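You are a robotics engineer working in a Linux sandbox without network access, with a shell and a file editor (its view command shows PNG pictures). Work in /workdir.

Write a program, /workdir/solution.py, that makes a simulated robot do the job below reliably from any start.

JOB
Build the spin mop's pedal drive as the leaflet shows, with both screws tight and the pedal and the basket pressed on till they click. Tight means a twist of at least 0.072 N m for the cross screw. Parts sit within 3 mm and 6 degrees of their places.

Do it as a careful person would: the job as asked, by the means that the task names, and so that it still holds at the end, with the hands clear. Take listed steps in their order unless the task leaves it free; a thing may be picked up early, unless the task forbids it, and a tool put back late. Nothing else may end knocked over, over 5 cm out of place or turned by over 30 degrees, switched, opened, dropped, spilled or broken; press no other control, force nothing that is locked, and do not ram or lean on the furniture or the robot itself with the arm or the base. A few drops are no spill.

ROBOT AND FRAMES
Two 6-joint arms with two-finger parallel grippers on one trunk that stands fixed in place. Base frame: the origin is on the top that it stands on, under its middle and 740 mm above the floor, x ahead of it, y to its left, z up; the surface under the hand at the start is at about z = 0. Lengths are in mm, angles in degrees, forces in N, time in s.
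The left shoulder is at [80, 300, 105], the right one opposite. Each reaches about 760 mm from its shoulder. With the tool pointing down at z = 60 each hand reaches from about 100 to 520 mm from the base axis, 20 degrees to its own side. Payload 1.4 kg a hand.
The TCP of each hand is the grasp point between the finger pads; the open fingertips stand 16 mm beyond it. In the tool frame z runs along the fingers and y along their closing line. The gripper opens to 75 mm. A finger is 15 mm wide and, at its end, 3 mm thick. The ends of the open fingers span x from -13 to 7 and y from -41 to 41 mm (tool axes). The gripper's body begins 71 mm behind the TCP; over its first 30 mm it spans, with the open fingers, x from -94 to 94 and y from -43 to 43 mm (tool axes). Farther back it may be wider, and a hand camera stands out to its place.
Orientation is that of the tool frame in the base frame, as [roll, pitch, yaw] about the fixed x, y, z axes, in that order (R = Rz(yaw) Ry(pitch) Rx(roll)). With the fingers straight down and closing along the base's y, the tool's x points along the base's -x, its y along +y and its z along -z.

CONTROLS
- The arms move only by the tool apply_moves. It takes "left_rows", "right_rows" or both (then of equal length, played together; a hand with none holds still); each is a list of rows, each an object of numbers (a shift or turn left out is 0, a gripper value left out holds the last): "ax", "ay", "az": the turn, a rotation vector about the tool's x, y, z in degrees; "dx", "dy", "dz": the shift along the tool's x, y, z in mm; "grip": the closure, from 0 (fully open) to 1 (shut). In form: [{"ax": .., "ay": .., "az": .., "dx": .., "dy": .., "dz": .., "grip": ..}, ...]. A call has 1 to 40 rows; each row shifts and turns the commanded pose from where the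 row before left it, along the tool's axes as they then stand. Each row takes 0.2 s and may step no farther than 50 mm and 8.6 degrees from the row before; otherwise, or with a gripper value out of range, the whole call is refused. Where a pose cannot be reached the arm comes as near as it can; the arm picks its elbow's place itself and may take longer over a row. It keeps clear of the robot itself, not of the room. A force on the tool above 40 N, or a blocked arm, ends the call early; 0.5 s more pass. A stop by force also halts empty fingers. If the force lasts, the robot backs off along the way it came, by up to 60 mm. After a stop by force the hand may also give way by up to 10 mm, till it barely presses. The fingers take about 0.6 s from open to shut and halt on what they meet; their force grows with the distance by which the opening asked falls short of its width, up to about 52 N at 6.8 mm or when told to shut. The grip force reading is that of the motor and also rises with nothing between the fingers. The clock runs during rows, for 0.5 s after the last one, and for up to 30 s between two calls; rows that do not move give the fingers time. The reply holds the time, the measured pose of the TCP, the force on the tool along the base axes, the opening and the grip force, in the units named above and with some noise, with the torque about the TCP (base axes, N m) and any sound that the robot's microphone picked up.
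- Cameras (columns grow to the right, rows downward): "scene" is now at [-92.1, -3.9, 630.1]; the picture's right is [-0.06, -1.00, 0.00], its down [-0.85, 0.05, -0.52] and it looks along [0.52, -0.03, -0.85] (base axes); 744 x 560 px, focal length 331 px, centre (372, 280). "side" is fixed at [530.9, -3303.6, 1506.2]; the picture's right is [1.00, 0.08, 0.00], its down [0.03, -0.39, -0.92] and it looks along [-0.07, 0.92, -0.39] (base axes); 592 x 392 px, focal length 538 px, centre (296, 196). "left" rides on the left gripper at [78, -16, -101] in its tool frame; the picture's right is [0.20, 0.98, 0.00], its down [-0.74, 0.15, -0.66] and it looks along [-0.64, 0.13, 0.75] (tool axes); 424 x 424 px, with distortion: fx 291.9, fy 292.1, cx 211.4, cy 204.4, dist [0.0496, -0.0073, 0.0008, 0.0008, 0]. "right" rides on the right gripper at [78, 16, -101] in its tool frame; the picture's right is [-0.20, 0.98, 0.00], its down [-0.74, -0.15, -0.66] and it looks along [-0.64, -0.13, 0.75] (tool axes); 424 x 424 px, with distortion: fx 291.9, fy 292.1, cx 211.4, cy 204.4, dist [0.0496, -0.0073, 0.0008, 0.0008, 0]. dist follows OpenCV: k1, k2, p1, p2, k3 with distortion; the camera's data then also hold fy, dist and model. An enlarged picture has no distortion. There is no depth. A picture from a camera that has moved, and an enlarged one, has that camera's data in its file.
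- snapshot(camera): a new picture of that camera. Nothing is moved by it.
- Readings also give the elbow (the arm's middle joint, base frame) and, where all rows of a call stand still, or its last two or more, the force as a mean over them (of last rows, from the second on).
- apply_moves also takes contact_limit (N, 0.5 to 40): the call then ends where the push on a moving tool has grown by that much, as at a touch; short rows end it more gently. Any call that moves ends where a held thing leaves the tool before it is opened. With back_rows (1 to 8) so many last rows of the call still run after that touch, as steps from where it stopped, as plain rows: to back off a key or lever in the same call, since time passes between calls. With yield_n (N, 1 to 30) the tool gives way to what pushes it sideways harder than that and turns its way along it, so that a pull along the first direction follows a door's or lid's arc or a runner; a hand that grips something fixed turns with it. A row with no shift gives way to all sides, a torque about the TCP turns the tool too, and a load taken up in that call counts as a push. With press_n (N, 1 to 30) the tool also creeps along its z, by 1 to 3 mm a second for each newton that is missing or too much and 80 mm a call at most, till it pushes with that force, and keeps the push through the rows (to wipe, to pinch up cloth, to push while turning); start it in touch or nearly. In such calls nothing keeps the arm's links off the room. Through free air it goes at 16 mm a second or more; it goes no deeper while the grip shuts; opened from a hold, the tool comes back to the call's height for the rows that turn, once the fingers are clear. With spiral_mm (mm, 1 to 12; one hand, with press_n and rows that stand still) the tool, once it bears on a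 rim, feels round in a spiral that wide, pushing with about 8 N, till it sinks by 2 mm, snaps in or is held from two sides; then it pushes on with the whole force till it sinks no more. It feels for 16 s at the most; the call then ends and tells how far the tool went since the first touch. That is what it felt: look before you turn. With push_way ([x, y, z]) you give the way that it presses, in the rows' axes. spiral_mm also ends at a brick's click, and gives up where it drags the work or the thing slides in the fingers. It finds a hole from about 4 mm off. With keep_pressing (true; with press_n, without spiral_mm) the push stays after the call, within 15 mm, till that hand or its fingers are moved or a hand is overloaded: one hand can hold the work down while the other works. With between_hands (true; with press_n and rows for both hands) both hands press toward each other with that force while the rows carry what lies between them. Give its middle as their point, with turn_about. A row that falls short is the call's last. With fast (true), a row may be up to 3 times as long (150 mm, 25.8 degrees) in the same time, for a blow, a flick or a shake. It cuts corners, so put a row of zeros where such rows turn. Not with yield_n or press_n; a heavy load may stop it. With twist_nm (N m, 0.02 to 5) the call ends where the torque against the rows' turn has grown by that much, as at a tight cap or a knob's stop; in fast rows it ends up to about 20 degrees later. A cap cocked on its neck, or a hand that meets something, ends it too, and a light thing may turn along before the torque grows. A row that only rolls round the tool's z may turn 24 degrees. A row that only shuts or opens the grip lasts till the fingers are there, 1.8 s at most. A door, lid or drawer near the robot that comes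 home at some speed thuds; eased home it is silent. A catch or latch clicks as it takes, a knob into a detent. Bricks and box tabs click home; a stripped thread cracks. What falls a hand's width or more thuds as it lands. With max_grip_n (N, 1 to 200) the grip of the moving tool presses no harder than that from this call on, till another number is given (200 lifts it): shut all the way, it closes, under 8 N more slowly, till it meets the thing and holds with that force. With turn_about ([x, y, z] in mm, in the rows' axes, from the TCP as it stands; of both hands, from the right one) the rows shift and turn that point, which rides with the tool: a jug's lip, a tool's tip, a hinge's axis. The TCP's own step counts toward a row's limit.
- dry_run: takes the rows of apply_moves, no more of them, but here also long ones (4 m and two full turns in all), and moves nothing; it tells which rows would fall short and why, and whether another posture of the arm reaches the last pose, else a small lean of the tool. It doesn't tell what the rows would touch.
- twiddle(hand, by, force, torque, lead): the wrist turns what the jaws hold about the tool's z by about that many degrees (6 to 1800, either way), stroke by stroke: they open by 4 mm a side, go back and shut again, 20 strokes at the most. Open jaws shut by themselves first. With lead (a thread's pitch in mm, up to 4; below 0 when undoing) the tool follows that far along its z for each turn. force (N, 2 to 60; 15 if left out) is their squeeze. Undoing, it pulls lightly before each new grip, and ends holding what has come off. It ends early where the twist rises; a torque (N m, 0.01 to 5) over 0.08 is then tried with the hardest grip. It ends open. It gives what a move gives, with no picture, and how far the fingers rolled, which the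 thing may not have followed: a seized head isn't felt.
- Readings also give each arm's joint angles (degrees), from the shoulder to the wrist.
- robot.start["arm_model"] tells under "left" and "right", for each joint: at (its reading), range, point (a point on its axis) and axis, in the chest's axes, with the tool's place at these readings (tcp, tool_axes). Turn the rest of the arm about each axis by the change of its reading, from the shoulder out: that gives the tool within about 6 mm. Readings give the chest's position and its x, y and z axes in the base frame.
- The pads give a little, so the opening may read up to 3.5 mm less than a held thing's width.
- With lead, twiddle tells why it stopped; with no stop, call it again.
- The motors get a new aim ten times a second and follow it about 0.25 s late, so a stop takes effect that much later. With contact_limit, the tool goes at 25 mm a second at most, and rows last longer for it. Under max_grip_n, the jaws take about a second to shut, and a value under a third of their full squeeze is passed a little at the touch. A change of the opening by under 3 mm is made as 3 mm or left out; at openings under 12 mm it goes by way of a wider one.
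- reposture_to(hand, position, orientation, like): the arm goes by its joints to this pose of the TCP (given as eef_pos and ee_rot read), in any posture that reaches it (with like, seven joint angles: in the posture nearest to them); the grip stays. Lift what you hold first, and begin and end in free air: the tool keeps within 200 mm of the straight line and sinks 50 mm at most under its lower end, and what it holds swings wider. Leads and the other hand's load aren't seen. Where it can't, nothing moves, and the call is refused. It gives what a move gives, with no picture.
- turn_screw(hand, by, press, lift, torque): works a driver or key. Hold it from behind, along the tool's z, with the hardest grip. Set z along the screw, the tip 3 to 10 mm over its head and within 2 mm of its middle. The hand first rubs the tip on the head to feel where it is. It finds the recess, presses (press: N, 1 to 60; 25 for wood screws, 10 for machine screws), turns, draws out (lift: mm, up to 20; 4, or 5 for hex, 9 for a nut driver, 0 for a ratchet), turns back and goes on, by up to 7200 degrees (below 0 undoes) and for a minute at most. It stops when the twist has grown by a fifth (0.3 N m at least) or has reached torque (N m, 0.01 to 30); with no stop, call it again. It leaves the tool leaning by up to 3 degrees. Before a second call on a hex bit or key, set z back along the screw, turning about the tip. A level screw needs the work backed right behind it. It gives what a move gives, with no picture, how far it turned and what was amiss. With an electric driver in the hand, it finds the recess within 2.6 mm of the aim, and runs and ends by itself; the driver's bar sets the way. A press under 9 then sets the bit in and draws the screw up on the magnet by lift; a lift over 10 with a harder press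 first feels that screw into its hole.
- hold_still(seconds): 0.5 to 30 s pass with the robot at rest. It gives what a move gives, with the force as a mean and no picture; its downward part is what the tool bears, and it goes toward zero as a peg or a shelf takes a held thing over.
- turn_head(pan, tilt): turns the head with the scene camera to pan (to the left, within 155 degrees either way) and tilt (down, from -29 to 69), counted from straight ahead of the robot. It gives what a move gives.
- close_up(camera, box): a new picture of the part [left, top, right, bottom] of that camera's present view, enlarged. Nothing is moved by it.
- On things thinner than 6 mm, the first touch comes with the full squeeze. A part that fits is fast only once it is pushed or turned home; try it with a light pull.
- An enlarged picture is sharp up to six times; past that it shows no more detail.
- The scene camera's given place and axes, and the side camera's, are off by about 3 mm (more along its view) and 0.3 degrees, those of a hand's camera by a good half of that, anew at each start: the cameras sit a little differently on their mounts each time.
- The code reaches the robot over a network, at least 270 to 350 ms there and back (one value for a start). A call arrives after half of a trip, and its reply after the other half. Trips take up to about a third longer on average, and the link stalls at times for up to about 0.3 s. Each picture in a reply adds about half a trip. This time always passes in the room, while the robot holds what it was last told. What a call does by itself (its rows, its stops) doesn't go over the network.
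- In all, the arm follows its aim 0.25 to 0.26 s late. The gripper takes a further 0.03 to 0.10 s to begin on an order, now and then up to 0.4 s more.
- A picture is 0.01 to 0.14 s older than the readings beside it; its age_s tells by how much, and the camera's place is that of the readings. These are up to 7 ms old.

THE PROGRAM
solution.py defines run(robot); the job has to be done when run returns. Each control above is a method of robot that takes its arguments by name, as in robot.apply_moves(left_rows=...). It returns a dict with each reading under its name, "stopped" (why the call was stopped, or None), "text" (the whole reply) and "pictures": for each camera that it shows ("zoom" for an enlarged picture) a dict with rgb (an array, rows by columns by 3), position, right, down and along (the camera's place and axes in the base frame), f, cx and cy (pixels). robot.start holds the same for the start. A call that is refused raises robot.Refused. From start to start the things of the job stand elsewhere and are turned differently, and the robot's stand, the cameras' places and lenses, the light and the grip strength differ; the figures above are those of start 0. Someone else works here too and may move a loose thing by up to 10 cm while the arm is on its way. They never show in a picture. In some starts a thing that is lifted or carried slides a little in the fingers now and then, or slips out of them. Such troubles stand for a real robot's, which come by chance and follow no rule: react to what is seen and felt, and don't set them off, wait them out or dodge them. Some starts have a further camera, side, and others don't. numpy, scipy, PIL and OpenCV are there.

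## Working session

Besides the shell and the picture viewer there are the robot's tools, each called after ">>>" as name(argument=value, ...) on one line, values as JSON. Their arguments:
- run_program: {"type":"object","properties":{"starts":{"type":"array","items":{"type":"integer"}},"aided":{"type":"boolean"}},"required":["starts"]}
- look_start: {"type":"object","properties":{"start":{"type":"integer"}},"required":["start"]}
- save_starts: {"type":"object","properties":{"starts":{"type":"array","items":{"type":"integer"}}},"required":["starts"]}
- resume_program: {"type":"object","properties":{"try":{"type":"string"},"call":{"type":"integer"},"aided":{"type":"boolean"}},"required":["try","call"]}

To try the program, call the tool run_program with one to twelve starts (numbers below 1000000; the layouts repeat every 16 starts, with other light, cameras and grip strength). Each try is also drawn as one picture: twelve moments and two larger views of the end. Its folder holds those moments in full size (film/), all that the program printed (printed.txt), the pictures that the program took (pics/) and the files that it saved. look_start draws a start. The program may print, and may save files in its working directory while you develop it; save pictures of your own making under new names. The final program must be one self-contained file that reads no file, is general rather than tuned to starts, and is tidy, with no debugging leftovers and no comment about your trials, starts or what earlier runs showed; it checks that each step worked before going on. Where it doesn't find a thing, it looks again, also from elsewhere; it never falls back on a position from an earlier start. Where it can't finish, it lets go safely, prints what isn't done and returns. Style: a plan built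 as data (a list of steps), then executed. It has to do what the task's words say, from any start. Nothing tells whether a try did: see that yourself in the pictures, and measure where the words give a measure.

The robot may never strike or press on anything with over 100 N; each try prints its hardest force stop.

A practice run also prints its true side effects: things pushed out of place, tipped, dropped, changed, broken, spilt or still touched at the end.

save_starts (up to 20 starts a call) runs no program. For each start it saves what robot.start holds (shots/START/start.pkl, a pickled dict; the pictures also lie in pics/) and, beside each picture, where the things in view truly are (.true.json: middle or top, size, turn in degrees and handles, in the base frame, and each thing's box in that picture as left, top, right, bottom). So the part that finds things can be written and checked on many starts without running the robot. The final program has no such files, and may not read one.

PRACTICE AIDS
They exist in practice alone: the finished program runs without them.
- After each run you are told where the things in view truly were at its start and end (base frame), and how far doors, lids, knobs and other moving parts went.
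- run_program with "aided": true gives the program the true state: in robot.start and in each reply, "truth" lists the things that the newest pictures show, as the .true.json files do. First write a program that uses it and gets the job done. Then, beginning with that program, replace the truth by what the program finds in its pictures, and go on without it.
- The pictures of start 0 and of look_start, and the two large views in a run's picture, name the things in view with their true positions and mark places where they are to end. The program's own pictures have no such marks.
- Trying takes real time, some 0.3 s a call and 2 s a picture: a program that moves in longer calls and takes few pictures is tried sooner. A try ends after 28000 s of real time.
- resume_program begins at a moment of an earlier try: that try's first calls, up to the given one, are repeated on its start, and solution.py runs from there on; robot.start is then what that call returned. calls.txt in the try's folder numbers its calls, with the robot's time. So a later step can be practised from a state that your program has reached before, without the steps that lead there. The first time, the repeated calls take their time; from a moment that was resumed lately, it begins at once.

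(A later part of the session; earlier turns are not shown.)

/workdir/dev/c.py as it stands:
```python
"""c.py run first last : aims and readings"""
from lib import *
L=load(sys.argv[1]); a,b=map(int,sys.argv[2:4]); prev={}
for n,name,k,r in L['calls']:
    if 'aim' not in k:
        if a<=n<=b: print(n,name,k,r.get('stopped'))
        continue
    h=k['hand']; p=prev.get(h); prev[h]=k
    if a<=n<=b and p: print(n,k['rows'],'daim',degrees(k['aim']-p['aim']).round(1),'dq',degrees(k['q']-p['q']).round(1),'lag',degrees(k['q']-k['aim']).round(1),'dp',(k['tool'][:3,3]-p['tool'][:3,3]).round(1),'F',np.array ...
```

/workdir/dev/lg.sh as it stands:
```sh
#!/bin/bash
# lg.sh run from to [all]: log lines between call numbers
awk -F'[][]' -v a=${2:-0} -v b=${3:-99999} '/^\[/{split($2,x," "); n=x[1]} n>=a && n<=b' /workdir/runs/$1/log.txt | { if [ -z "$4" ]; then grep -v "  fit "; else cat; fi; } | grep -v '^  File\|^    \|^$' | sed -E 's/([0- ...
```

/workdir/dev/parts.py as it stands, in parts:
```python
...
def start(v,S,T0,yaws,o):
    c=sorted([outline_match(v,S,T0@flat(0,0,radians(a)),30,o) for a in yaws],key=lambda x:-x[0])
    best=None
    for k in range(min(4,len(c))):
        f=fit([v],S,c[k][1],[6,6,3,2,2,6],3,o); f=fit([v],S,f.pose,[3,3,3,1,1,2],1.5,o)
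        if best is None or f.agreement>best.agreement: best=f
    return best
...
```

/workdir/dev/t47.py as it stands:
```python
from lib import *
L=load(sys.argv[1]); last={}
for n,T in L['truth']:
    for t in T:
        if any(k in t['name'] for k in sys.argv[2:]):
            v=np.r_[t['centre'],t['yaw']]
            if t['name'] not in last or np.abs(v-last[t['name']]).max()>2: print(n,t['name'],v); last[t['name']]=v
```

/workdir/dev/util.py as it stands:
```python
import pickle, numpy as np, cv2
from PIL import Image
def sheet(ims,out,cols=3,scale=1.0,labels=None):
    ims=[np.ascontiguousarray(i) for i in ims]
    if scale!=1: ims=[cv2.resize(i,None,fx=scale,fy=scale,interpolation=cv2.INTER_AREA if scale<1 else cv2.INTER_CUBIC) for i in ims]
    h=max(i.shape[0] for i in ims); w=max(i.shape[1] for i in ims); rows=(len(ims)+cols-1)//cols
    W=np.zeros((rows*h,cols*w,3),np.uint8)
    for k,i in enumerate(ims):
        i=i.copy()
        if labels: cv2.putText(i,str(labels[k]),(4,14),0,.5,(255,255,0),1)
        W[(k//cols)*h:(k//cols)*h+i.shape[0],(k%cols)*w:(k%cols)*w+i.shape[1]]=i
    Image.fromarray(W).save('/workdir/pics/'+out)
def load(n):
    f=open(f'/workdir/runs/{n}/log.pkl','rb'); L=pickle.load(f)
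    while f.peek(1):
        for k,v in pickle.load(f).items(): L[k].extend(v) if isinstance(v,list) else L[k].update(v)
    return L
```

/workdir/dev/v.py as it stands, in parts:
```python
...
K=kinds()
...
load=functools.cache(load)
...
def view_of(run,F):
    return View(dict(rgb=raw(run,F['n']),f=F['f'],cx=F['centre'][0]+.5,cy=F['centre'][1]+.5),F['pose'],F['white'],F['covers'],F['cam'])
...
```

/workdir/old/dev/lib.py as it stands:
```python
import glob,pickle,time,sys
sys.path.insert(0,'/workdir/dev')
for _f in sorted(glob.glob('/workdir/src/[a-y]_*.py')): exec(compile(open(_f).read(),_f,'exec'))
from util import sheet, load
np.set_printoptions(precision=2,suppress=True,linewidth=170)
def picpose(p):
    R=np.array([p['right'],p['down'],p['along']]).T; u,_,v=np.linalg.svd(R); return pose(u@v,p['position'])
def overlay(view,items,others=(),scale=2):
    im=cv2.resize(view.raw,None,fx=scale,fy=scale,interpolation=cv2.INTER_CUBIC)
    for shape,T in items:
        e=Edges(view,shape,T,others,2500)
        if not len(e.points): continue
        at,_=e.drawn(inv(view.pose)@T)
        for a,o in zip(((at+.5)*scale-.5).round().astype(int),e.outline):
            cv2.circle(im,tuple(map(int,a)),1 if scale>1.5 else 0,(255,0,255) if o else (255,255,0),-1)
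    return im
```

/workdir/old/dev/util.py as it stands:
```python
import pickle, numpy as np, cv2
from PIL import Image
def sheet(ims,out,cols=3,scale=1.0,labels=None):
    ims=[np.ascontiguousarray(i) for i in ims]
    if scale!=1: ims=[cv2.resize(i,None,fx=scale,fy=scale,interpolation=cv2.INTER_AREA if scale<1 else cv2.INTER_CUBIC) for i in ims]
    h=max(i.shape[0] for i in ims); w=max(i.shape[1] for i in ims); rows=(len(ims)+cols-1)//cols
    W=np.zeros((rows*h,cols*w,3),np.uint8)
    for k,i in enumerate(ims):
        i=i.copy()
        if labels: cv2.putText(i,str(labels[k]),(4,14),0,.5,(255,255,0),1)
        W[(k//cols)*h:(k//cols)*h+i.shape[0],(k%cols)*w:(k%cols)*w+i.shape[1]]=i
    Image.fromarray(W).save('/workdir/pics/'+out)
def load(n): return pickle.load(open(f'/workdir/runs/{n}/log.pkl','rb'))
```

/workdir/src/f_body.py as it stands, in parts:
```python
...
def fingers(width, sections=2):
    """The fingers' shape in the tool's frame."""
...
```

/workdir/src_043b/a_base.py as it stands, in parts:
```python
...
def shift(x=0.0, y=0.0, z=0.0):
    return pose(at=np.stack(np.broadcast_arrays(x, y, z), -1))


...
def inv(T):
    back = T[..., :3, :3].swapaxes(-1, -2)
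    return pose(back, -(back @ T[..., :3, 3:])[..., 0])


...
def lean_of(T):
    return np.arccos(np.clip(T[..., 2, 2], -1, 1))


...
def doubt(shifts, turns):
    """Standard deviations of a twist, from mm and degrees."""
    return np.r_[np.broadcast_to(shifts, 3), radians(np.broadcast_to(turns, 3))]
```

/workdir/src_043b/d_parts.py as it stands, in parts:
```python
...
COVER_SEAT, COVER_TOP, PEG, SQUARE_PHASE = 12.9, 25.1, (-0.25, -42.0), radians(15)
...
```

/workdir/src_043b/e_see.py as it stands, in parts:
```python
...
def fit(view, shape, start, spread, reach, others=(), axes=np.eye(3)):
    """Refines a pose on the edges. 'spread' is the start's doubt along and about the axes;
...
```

```bash
cd /workdir && dev/lg.sh 043_start6 225 279 all | head -30; python dev/c.py 043_start6 226 277 | cut -c1-190 | head -60; python dev/t47.py 043_start6 'gear housing' 'gear cover' | head
```

```text
[225 366s] fit left cover (held) 0.98/0.88 sh0.58 d [ 0.2 -0.1 -0.2] r [ 0.1 0.1 -0. ]
[226 366s] fit left housing 0.96/0.86 sh0.48 d [ 1.8 -1.6 2.1] r [-0.1 0.1 0.3]
[227 370s] cover left tilt 31.27 q [-62. 41. -41. -28. 17. 27.]
[239 393s] settled after 7
[239 393s] lined up 33 [-0.4 0.6 37.7 0.4 0.7 -0. ]
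[243 399s] sunk 27.0 [ 1.3 -0.8 24.8 -0.5 -0.6 -0. ] [-2.5 3.6 -2.6]
[248 408s] sunk -3 [-3.5 3.1 5.7 0.3 0.3 0. ] [-0.7 -0.1 4.3]
[252 414s] sunk -3 [-4.3 3. 5.6 0.5 0.4 1. ] [-3.1 6. 3.6]
[256 419s] sunk -3 [-5.2 6.4 5.9 0.6 0.6 -1.9] [-1.6 1.6 3.4]
[260 425s] sunk -3 [-7.5 3.5 6. 0.7 1. 1.9] [ 2.2 -2.5 5.8]
[264 431s] sunk -3 [-10.4 9.5 5.9 0.7 1.5 -3.1] [-2.1 3.8 3. ]
[268 437s] sunk -3 [-12.6 5.4 5.5 0.8 1.8 2.4] [-0.5 0.5 6. ]
[272 443s] sunk -3 [-16. 13.8 5.8 1.1 2.5 -4.3] [-2.6 3.4 3.6]
[279 452s] fit left cover 0.89/0.89 sh0.68 d [ 6.4 -18.7 3. ] r [-0.4 -0.1 -4.6]
[279 452s] fit left housing 0.94/0.79 sh0.16 d [ 0.8 -0.1 -0.2] r [-5.3 -0.7 0.1]
[279 452s] cover 0.89 0.86 16.24 0.30 [ 1.13 0.02 11.13 -3.93 -3.65 -0.14]
227 13 daim [-12.8  35.9 -49.3  17.5   6.4  11.7] dq [-12.8  34.8 -49.1  16.7   6.7  11.6] lag [ 0.2 -0.5  1.2 -0.5 -0.2 -0.3] dp [   1.5 -161.3   -3.9] F [-3.  5. -2.] w 14.9
228 6 daim [  0.1  -3.7  12.9 -11.1  -0.6  -0.1] dq [  0.   -2.1  11.7 -10.1  -0.2   0. ] lag [ 0.   1.1 -0.   0.5  0.2 -0.2] dp [  0.   -0.6 -34.8] F [ 2. -5.  0.] w 14.9
229 3 daim [ 0.  -0.2  0.   0.   0.   0. ] dq [-0.  0. -0.  0.  0.  0.] lag [ 0.   1.3 -0.   0.5  0.2 -0.2] dp [ 0. -0. -0.] F [ 2. -4.  1.] w 14.9
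230 3 daim [ 0.  -0.2  0.   0.   0.   0. ] dq [-0.  -0.3  0.4 -0.4 -0.   0. ] lag [ 0.   1.2  0.4  0.1  0.2 -0.2] dp [-0.2 -0.   0.8] F [ 2. -5. -0.] w 14.9
231 3 daim [ 0.  -0.3  0.   0.   0.   0. ] dq [-0.   0.  -0.1  0.1  0.1  0. ] lag [ 0.   1.5  0.3  0.3  0.2 -0.2] dp [0.2 0.1 0.2] F [-0.  0. -3.] w 14.9
232 3 daim [ 0.  -0.1  0.   0.   0.   0. ] dq [ 0.  -0.  -0.2  0.  -0.   0. ] lag [ 0.   1.5  0.2  0.3  0.2 -0.2] dp [ 0.1 -0.3  0.5] F [ 1. -1. -2.] w 14.9
233 7 daim [ 0.   0.9 -0.3  0.9  0.3 -0.2] dq [-0.1 -0.1  0.2  0.4  0.1 -0.1] lag [-0.1  0.6  0.7 -0.2 -0.  -0. ] dp [-0.9  1.5 -0.3] F [ 2. -2.  0.] w 14.9
234 7 daim [ 0.   0.   0.  -0.2  0.1 -0. ] dq [ 0.1 -0.  -0.  -0.1 -0.1 -0.1] lag [ 0.   0.5  0.6 -0.1 -0.2 -0.1] dp [-0.2 -0.4  0.5] F [ 2. -5.  1.] w 14.9
235 7 daim [ 0.   0.   0.  -0.2 -0.3 -0. ] dq [ 0.1  0.2 -0.2 -0.  -0.   0.1] lag [0.1 0.7 0.4 0.1 0.1 0. ] dp [ 0.  -0.5 -0.4] F [-4.  6. -3.] w 14.9
236 7 daim [ 0.   0.   0.  -0.1  0.1  0. ] dq [-0.1 -0.2  0.4 -0.5  0.4  0. ] lag [ 0.1  0.5  0.8 -0.4  0.3  0. ] dp [ 1.3 -0.3  0.5] F [ 2. -2. -1.] w 14.9
237 7 daim [ 0.   0.  -0.5 -0.3  0.3  0. ] dq [-0.1  0.  -0.9 -0.1 -0.1 -0.1] lag [ 0.   0.5  0.4 -0.2 -0.1 -0.1] dp [ 1.2 -2.7  4.2] F [ 2. -2. -0.] w 14.9
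238 7 daim [ 0.   0.   0.7  0.6 -0.  -0. ] dq [-0.  -0.1  0.9  0.5 -0.  -0.1] lag [-0.   0.5  0.6 -0.3 -0.  -0.1] dp [-1.9  3.5 -4.3] F [ 2. -1. -1.] w 14.9
239 7 daim [ 0.   0.  -0.4 -0.5 -0.  -0. ] dq [ 0.  -0.   0.  -0.7  0.   0.1] lag [ 0.   0.5  1.1 -0.5 -0.   0. ] dp [ 0.9 -1.9  0.6] F [ 0.  1. -1.] w 14.9
240 3 daim [ 0.   1.1  0.4 -0.4  0.   0. ] dq [ 0.   0.2  0.2 -0.1  0.1 -0. ] lag [ 0.  -0.4  0.9 -0.2 -0.   0. ] dp [-0.2  0.6 -2.5] F [-2.  4. -2.] w 14.9
241 3 daim [-0.   0.7 -0.1  0.  -0.   0. ] dq [-0.   0.6 -0.   0.   0.  -0.1] lag [-0.  -0.5  1.  -0.2  0.  -0.1] dp [ 0.   0.2 -4.9] F [-5.  9. -4.] w 14.9
242 3 daim [ 0.   0.3  0.  -0.  -0.   0. ] dq [ 0.1  0.1  0.1 -0.   0.1  0.1] lag [ 0.1 -0.7  1.1 -0.2  0.1 -0. ] dp [-0.1  0.3 -1.1] F [-1.  0.  0.] w 14.9
243 3 daim [-0.   0.2 -0.1  0.  -0.  -0. ] dq [-0.1  0.6 -0.2  0.2 -0.1 -0. ] lag [ 0.  -0.4  0.9 -0.   0.  -0. ] dp [-0.  -0.  -4.5] F [-2.  4. -3.] w 14.9
244 10 daim [ 0.4 -2.4  5.9 -5.8 -0.4  0.3] dq [ 0.2 -0.6  4.3 -4.4 -0.3  0.3] lag [-0.2  1.4 -0.7  1.4  0.2 -0. ] dp [ -0.4  -1.3 -13.7] F [ 2. -4.  0.] w 14.9
245 3 daim [-0.2  2.  -0.2  0.1  0.4 -0.4] dq [-0.1 -0.1  1.2 -1.3 -0.  -0.2] lag [-0.1 -0.7  0.7 -0.1 -0.3  0.2] dp [ 0.2  0.  -4.8] F [-1.  2.  1.] w 14.9
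246 3 daim [ 0.1  0.7 -0.3  0.3  0.   0.1] dq [ 0.1  0.6 -1.   0.5  0.1  0.1] lag [-0.1 -0.9  0.   0.2 -0.2  0.2] dp [ 0.9 -1.6  0.1] F [-0.  2.  1.] w 14.9
247 3 daim [-0.   0.7  0.3 -0.3 -0.  -0. ] dq [-0.   0.1  0.2 -0.7  0.1 -0. ] lag [-0.1 -1.5 -0.  -0.2 -0.1  0.2] dp [ 0.9 -1.4 -0.5] F [-4.  5.  2.] w 14.9
248 3 daim [ 0.   0.7  0.   0.3 -0.   0. ] dq [ 0.   0.2 -0.4  0.2 -0.  -0. ] lag [-0.1 -2.1 -0.4 -0.4 -0.1  0.2] dp [ 0.3 -0.8 -0.1] F [-1. -0.  4.] w 14.9
249 3 daim [ 0.2 -1.9 -0.4 -0.8  0.9  1.8] dq [ 0.1  0.  -0.2  0.2  0.4  0.9] lag [-0.2 -0.1 -0.2  0.7 -0.7 -0.8] dp [ 0.5 -0.1  0.7] F [-1.  1.  0.] w 14.9
250 3 daim [-0.2  0.5 -0.2  0.1 -0.2 -0.1] dq [-0.1 -0.1  0.1 -0.1  0.1  0.1] lag [-0.2 -0.6  0.1  0.4 -0.4 -0.6] dp [ 0.3  0.2 -0. ] F [ 2. -3.  4.] w 14.9
251 3 daim [ 0.1  0.7  0.   0.  -0.   0. ] dq [ 0.1  0.2 -0.2  0.2 -0.   0.1] lag [-0.2 -1.2 -0.2  0.5 -0.4 -0.5] dp [ 0.  -0.4 -0.5] F [-1.  3.  1.] w 14.9
252 3 daim [-0.   0.7  0.  -0.   0.  -0. ] dq [ 0.   0.   0.1 -0.1 -0.  -0.1] lag [-0.1 -1.9 -0.1  0.4 -0.5 -0.6] dp [-0.1  0.  -0.3] F [-3.  6.  4.] w 14.9
253 4 daim [-0.5 -3.5  0.5 -1.4 -2.3 -3.6] dq [-0.3 -0.6  0.7 -1.1 -1.2 -2.6] lag [0.2 1.  0.2 0.7 0.6 0.5] dp [-1.3 -1.9  1.5] F [-0. -0. -1.] w 14.9
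254 3 daim [ 0.3  1.6 -0.2  0.1  0.2  0.2] dq [ 0.1  0.1  0.1 -0.2 -0.  -0.1] lag [-0.  -0.6  0.5  0.4  0.4  0.2] dp [ 0.  -0.3 -0.7] F [-3.  6. -1.] w 14.9
255 3 daim [-0.   0.8 -0.   0.   0.   0. ] dq [-0.   0.3 -0.5  0.1 -0.  -0.1] lag [-0.  -1.   0.1  0.4  0.3  0.1] dp [ 0.5 -0.9 -0.5] F [-3.  6.  1.] w 14.9
256 3 daim [ 0.   0.7  0.1 -0.   0.   0. ] dq [ 0.1 -0.1  0.2 -0.1 -0.   0.1] lag [ 0.1 -1.8  0.1  0.4  0.3  0.1] dp [-0.3 -0.  -0.1] F [-2.  2.  3.] w 14.9
257 4 daim [ 0.5 -1.4 -0.8  1.7  2.5  4.1] dq [ 0.2 -0.1 -0.1  0.5  1.7  3.2] lag [-0.2 -0.4  0.9 -0.8 -0.6 -0.8] dp [2.4 1.8 0.7] F [-1. -2.  0.] w 14.9
258 3 daim [-0.2  0.2  0.2 -0.1 -0.2 -0.1] dq [-0.2  0.1 -0.1  0.1  0.2  0.3] lag [-0.2 -0.5  0.6 -0.5 -0.2 -0.4] dp [ 0.4  0.6 -0.2] F [ 2. -2.  2.] w 14.9
259 3 daim [ 0.1  0.7  0.  -0.1 -0.1 -0.1] dq [ 0.1  0.2 -0.3  0.2 -0.  -0.1] lag [-0.1 -1.1  0.3 -0.2 -0.1 -0.4] dp [ 0.1 -0.3 -0.3] F [-1.  0.  2.] w 14.9
260 3 daim [-0.1  0.7  0.1 -0.1  0.   0. ] dq [-0.   0.2 -0.3  0.1  0.   0. ] lag [-0.1 -1.6 -0.2 -0.  -0.1 -0.4] dp [ 0.4 -0.7 -0.1] F [ 2. -2.  6.] w 14.9
261 4 daim [-0.5 -3.3  0.7 -2.6 -2.9 -5.3] dq [-0.3 -0.6  1.  -2.3 -2.2 -4.4] lag [0.2 1.1 0.2 0.2 0.6 0.5] dp [-1.5 -5.1  1.2] F [ 3. -4. -0.] w 14.9
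262 3 daim [ 0.2  1.7 -0.2  0.3  0.2  0.2] dq [ 0.2  0.2 -0.1 -0.  -0.1 -0.2] lag [ 0.1 -0.4  0.3 -0.1  0.4  0. ] dp [-0.1 -0.3 -0.9] F [-2.  5. -0.] w 14.9
263 3 daim [-0.1  0.7  0.1  0.   0.   0.1] dq [-0.1  0.2 -0.3  0.1 -0.  -0. ] lag [ 0.1 -1.  -0.1 -0.   0.3 -0.1] dp [ 0.3 -0.5 -0.3] F [-2.  5.  1.] w 14.9
264 3 daim [ 0.   0.7  0.  -0.   0.   0. ] dq [-0.   0.1 -0.2  0.1  0.1  0. ] lag [ 0.  -1.5 -0.3  0.1  0.4 -0.1] dp [ 0.5 -0.4 -0.1] F [-2.  4.  3.] w 14.9
265 5 daim [ 0.4 -1.1 -1.7  2.   3.7  5.7] dq [ 0.2  0.5 -1.1  1.6  2.6  4.9] lag [-0.2  0.   0.4 -0.3 -0.7 -0.9] dp [3.2 2.5 0.9] F [-1.  2. -1.] w 14.9
266 3 daim [-0.2  0.6  0.5 -0.4 -0.2 -0.1] dq [-0.2 -0.   0.2 -0.2  0.1  0.1] lag [-0.1 -0.7  0.1 -0.1 -0.4 -0.6] dp [ 0.3  0.3 -0.2] F [ 0. -2.  3.] w 14.9
267 3 daim [ 0.1  0.8  0.   0.1 -0.1  0. ] dq [ 0.1  0.2 -0.3  0.2 -0.   0. ] lag [-0.1 -1.2 -0.2 -0.1 -0.4 -0.6] dp [ 0.  -0.5 -0.9] F [-3.  6.  1.] w 14.9
268 3 daim [-0.   0.7  0.  -0.1  0.   0. ] dq [-0.   0.1 -0.1  0.   0.1 -0. ] lag [-0.1 -1.8 -0.3  0.  -0.3 -0.6] dp [ 0.2 -0.  -0.2] F [-0.  0.  6.] w 14.9
269 5 daim [-0.3 -3.6  0.9 -3.2 -4.2 -7.3] dq [-0.1 -0.7  1.2 -2.9 -3.2 -6.2] lag [ 0.1  1.2 -0.   0.3  0.7  0.4] dp [-2.  -6.6  1.5] F [ 3. -6.  2.] w 14.9
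270 3 daim [ 0.2  1.8 -0.2  0.3  0.2  0.2] dq [-0.  -0.1  0.4 -0.4  0.1  0. ] lag [-0.1 -0.7  0.5 -0.3  0.6  0.2] dp [-0.1 -0.1 -0.8] F [-3.  8. -1.] w 14.9
271 3 daim [ 0.   0.7 -0.2  0.2 -0.  -0. ] dq [ 0.2 -0.   0.2 -0.2 -0.1  0. ] lag [ 0.  -1.4  0.8 -0.6  0.5  0.2] dp [-0.3 -0.2 -0.6] F [-2.  3.  1.] w 14.9
272 3 daim [-0.1  0.7 -0.1  0.   0.  -0. ] dq [-0.1  0.4 -0.6  0.2 -0.  -0. ] lag [ 0.  -1.8  0.4 -0.5  0.5  0.2] dp [ 0.7 -1.2  0.1] F [-3.  3.  4.] w 14.9
273 1 daim [ 0.  -2.4 -0.4 -0.4  0.5  0.2] dq [-0.  -0.  -0.1  0.1  0.1 -0. ] lag [-0.   0.6  0.6  0.   0.2  0. ] dp [0.4 0.  0.8] F [-3.  7. -2.] w 14.9
274 1 daim [0. 0. 0. 0. 0. 0.] dq [-0.1 -0.1  0.2 -0.2 -0.   0. ] lag [-0.1  0.5  0.8 -0.1  0.1  0. ] dp [-0.   0.1  0.3] F [-0.  0. -1.] w 19.1
275 3 daim [ 0.  -2.2  0.   0.   0.   0. ] dq [ 0.1 -1.8 -0.2 -0.3 -0.1 -0.1] lag [-0.   0.9  0.6 -0.4  0.1 -0.1] dp [ 1.  -2.2 16.9] F [ 1. -3. -1.] w 19.1
276 5 daim [-0.8 -2.7  1.3  1.8  0.7  0.7] dq [-0.5 -2.9  1.6  0.5  0.3  0.2] lag [ 0.3  0.7  0.9 -1.7 -0.3 -0.6] dp [-5.7  4.1 16.4] F [ 3. -4.  0.] w 19.1
277 reposture_to {'hand': 'left', 'position': [326.3, -158.9, 100.0], 'orientation': [-177.9, 37.3, 146.3]} None
5 gear housing [ 352. -212.   18. -111.]
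5 gear cover [370. 179.  19.  86.]
117 gear housing [ 351. -212.   38. -111.]
119 gear housing [ 341. -120.   56.  150.]
129 gear housing [ 342. -116.   18.  150.]
223 gear cover [368. 179.  40.  86.]
225 gear cover [324.  21. 105. 149.]
279 gear housing [ 351. -136.   18.  146.]
279 gear cover [ 335. -160.   32.  145.]
```

```bash
cd /workdir && cat dev/lib.py | head -40; cat dev/v.py | head -30
```

```text
import glob,pickle,time,sys
sys.path.insert(0,'/workdir/dev')
for _f in sorted(glob.glob('/workdir/src/[a-y]_*.py')): exec(compile(open(_f).read(),_f,'exec'))
from util import sheet, load
np.set_printoptions(precision=2,suppress=True,linewidth=170)
def overlay(view,items,others=(),scale=2):
    im=cv2.resize(view.raw,None,fx=scale,fy=scale,interpolation=cv2.INTER_CUBIC)
    for shape,T in items:
        e=Edges(view,shape,T,others,2500)
        if not len(e.points): continue
        at,_=e.drawn(inv(view.pose)@T)
        for a,o in zip(((at+.5)*scale-.5).round().astype(int),e.outline):
            cv2.circle(im,tuple(map(int,a)),1 if scale>1.5 else 0,(255,0,255) if o else (255,255,0),-1)
    return im
def bundle(build,x,step,items,pose_of,reach=(4,3,2.5,2.5,2.5,2.5)):
    """items: (view, others, key); pose_of(x,key) -> pose. Least squares on the distance to found edge points."""
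    from scipy.spatial import cKDTree
    from scipy.optimize import least_squares
    x0=x.copy()
    for r in reach:
        S=build(x); obs=[]
        for v,o,key in items:
            T=pose_of(x,key); e=Edges(v,S,T,o,600); found,n,w=e.search(inv(v.pose)@T,r); obs.append((v,key,e.index,e.outward*(np.abs(S.marks[2][e.index,2])*(S.marks[4][e.index]==WIRE))[:,None],found,n,w,S.marks[0][e.index]))
        base=S; w0=np.abs(S.marks[2][:,2]).max()
        def res(y):
            S=build(x+y*step,base); out=[]
            for v,key,idx,off,found,n,w,_ in obs:
                p=S.marks[0][idx]+off*np.abs(S.marks[2][:,2]).max()/w0
                out.append(((found-v.project(carry(pose_of(x+y*step,key),p)))*n).sum(1)*np.sqrt(w))
            return np.r_[np.concatenate(out),(x+y*step-x0)/step*.3]
        s=least_squares(res,np.zeros(len(x)),loss='cauchy',f_scale=.5,diff_step=None,jac=lambda y:np.array([(res(y+d*.02)-res(y))/.02 for d in np.eye(len(y))]).T,max_nfev=5); x=x+s.x*step
    return x
class Fake:
    """Serves saved scene tiles."""
    def __init__(s,n,k=0):
        s.L=load(f'009_start{n}'); s.start=dict(s.L['start']); s.use(k); s.truth=[]
        for t in s.L['truth']:
            if not any(u['name']==t['name'] and norm(np.subtract(u['centre'],t['centre']))<5 for u in s.truth): s.truth.append(t)
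    def use(s,k):
        S=s.L['sets'][k]; T=S['tiles']; s.start.update(S['read']); s.p=T[0]
"""v.py run n1 n2 ... : pictures with the last fit drawn (prefix r = raw)"""
from lib import *
from PIL import Image
K=kinds()
import functools
load=functools.cache(load)
def raw(run,n): return cv2.imdecode(load(run)['pics'][n],1) if 'pics' in load(run) else np.array(Image.open(f'/workdir/runs/{run}/pics/{mapped(run,n)}').convert('RGB'))
def mapped(run,n):
    cs=[int(l.split()[0]) for l in open(f'/workdir/runs/{run}/calls.txt') if 'close_up' in l]
    return sorted(f.split('/')[-1] for f in glob.glob(f'/workdir/runs/{run}/pics/*zoom.png'))[cs.index(n)]
def view_of(run,F):
    return View(dict(rgb=raw(run,F['n']),f=F['f'],cx=F['centre'][0]+.5,cy=F['centre'][1]+.5),F['pose'],F['white'],F['covers'],F['cam'])
def others_of(F):
    return [(K[n.rstrip(' 12')].shape,T) for n,T in F['others'] if norm(T[:3,3]-F['found'][:3,3])<200]+([(fingers(F['hand'][0]),F['hand'][1])] if F['hand'] else [])
if __name__=='__main__':
    run=sys.argv[1]; L=load(run); ims=[]; args=sys.argv[2:]
    for a in args:
        n=min(L['pics'],key=lambda m:abs(m-int(a.lstrip('r'))-.1)); Fs={F['name']:F for F in L['fits'] if F['n']==n}
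        if a[0]=='r' or not Fs: im=raw(run,n)
        else:
            for k,F in enumerate(Fs.values()):
                v=view_of(run,F)
                if k: v.raw=im
                im=overlay(v,[(K[F['name'].rstrip(' 12')].shape,F['found'])],others_of(F),1)
        ims.append(im if im.shape[1]<500 else cv2.resize(im,(563,424),interpolation=cv2.INTER_AREA)[:,70:494])
    sheet(ims,'a.png',min(3,len(ims)) if len(ims)!=4 else 2,1,args)
```

```bash
cd /workdir && cat > dev/t61.py <<'E'
from v import *
for f in sorted(glob.glob('/workdir/runs/04[123]*/log.pkl')):
    run=f.split('/')[-2]; L=load(run); FF=L['fits']
    for a,b in zip(FF,FF[1:]):
        if a['name']=='cover' and b['name']=='housing' and a['n']==b['n'] and b['reach']==5:
            v=view_of(run,b); top=a['found']; start=top@shift(z=-COVER_SEAT); out=[]
            fs=[fit(v,K['housing'].shape,start@shift(z=-dz),doubt([.3,.3,2],.3),2,[(K['cover'].shape,top),(fingers(b['hand'][0]),b['hand'][1])],top[:3,:3]) for dz in (0,4)]
            print(run,a['n'],'abs %.1f lean %.1f'%(top[2,3]-COVER_SEAT,degrees(lean_of(top))),' | '.join('%.2f sh%.2f z%.1f'%(u.merit,u.share,(inv(u.pose)@top)[2,3]-COVER_SEAT) for u in fs))
    load.cache_clear()
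E
python dev/t61.py 2>&1 | head -50
```

```text
042_start19 412 abs 0.7 lean 0.2 0.81 sh0.19 z0.3 | 0.82 sh0.19 z0.5
042_start24 360 abs 0.3 lean 0.3 0.92 sh0.26 z0.5 | 0.78 sh0.32 z3.1
043_start0 243 abs 0.2 lean 0.1 0.92 sh0.25 z0.4 | 0.76 sh0.21 z3.2
043_start10 276 abs 0.7 lean 0.2 0.91 sh0.20 z0.7 | 0.91 sh0.20 z0.8
043_start14 155 abs 0.8 lean 0.1 0.93 sh0.23 z1.1 | 0.80 sh0.22 z2.9
043_start2 195 abs 1.8 lean 0.8 0.18 sh0.24 z-1.3 | 0.41 sh0.25 z4.6
043_start3 157 abs 0.5 lean 0.4 0.99 sh0.20 z1.3 | 0.99 sh0.20 z1.6
043_start5 248 abs 1.6 lean 0.2 0.81 sh0.14 z0.5 | 0.64 sh0.14 z3.6
043_start6 279 abs 3.3 lean 0.3 0.65 sh0.24 z1.1 | 0.66 sh0.24 z1.3
043_start6 282 abs 3.9 lean 0.5 0.66 sh0.13 z1.1 | 0.66 sh0.13 z1.4
043_start6 285 abs 2.3 lean 0.4 0.80 sh0.27 z0.3 | 0.79 sh0.27 z0.4
043_start6 289 abs 3.1 lean 0.5 0.76 sh0.23 z0.3 | 0.76 sh0.25 z0.5
043_start6 292 abs 2.7 lean 0.5 0.79 sh0.27 z0.1 | 0.79 sh0.28 z0.2
043_start6 295 abs 1.7 lean 0.4 0.79 sh0.27 z0.4 | 0.80 sh0.28 z0.5
043_start9 285 abs 0.2 lean 0.1 0.87 sh0.21 z0.5 | 0.87 sh0.20 z1.0
```

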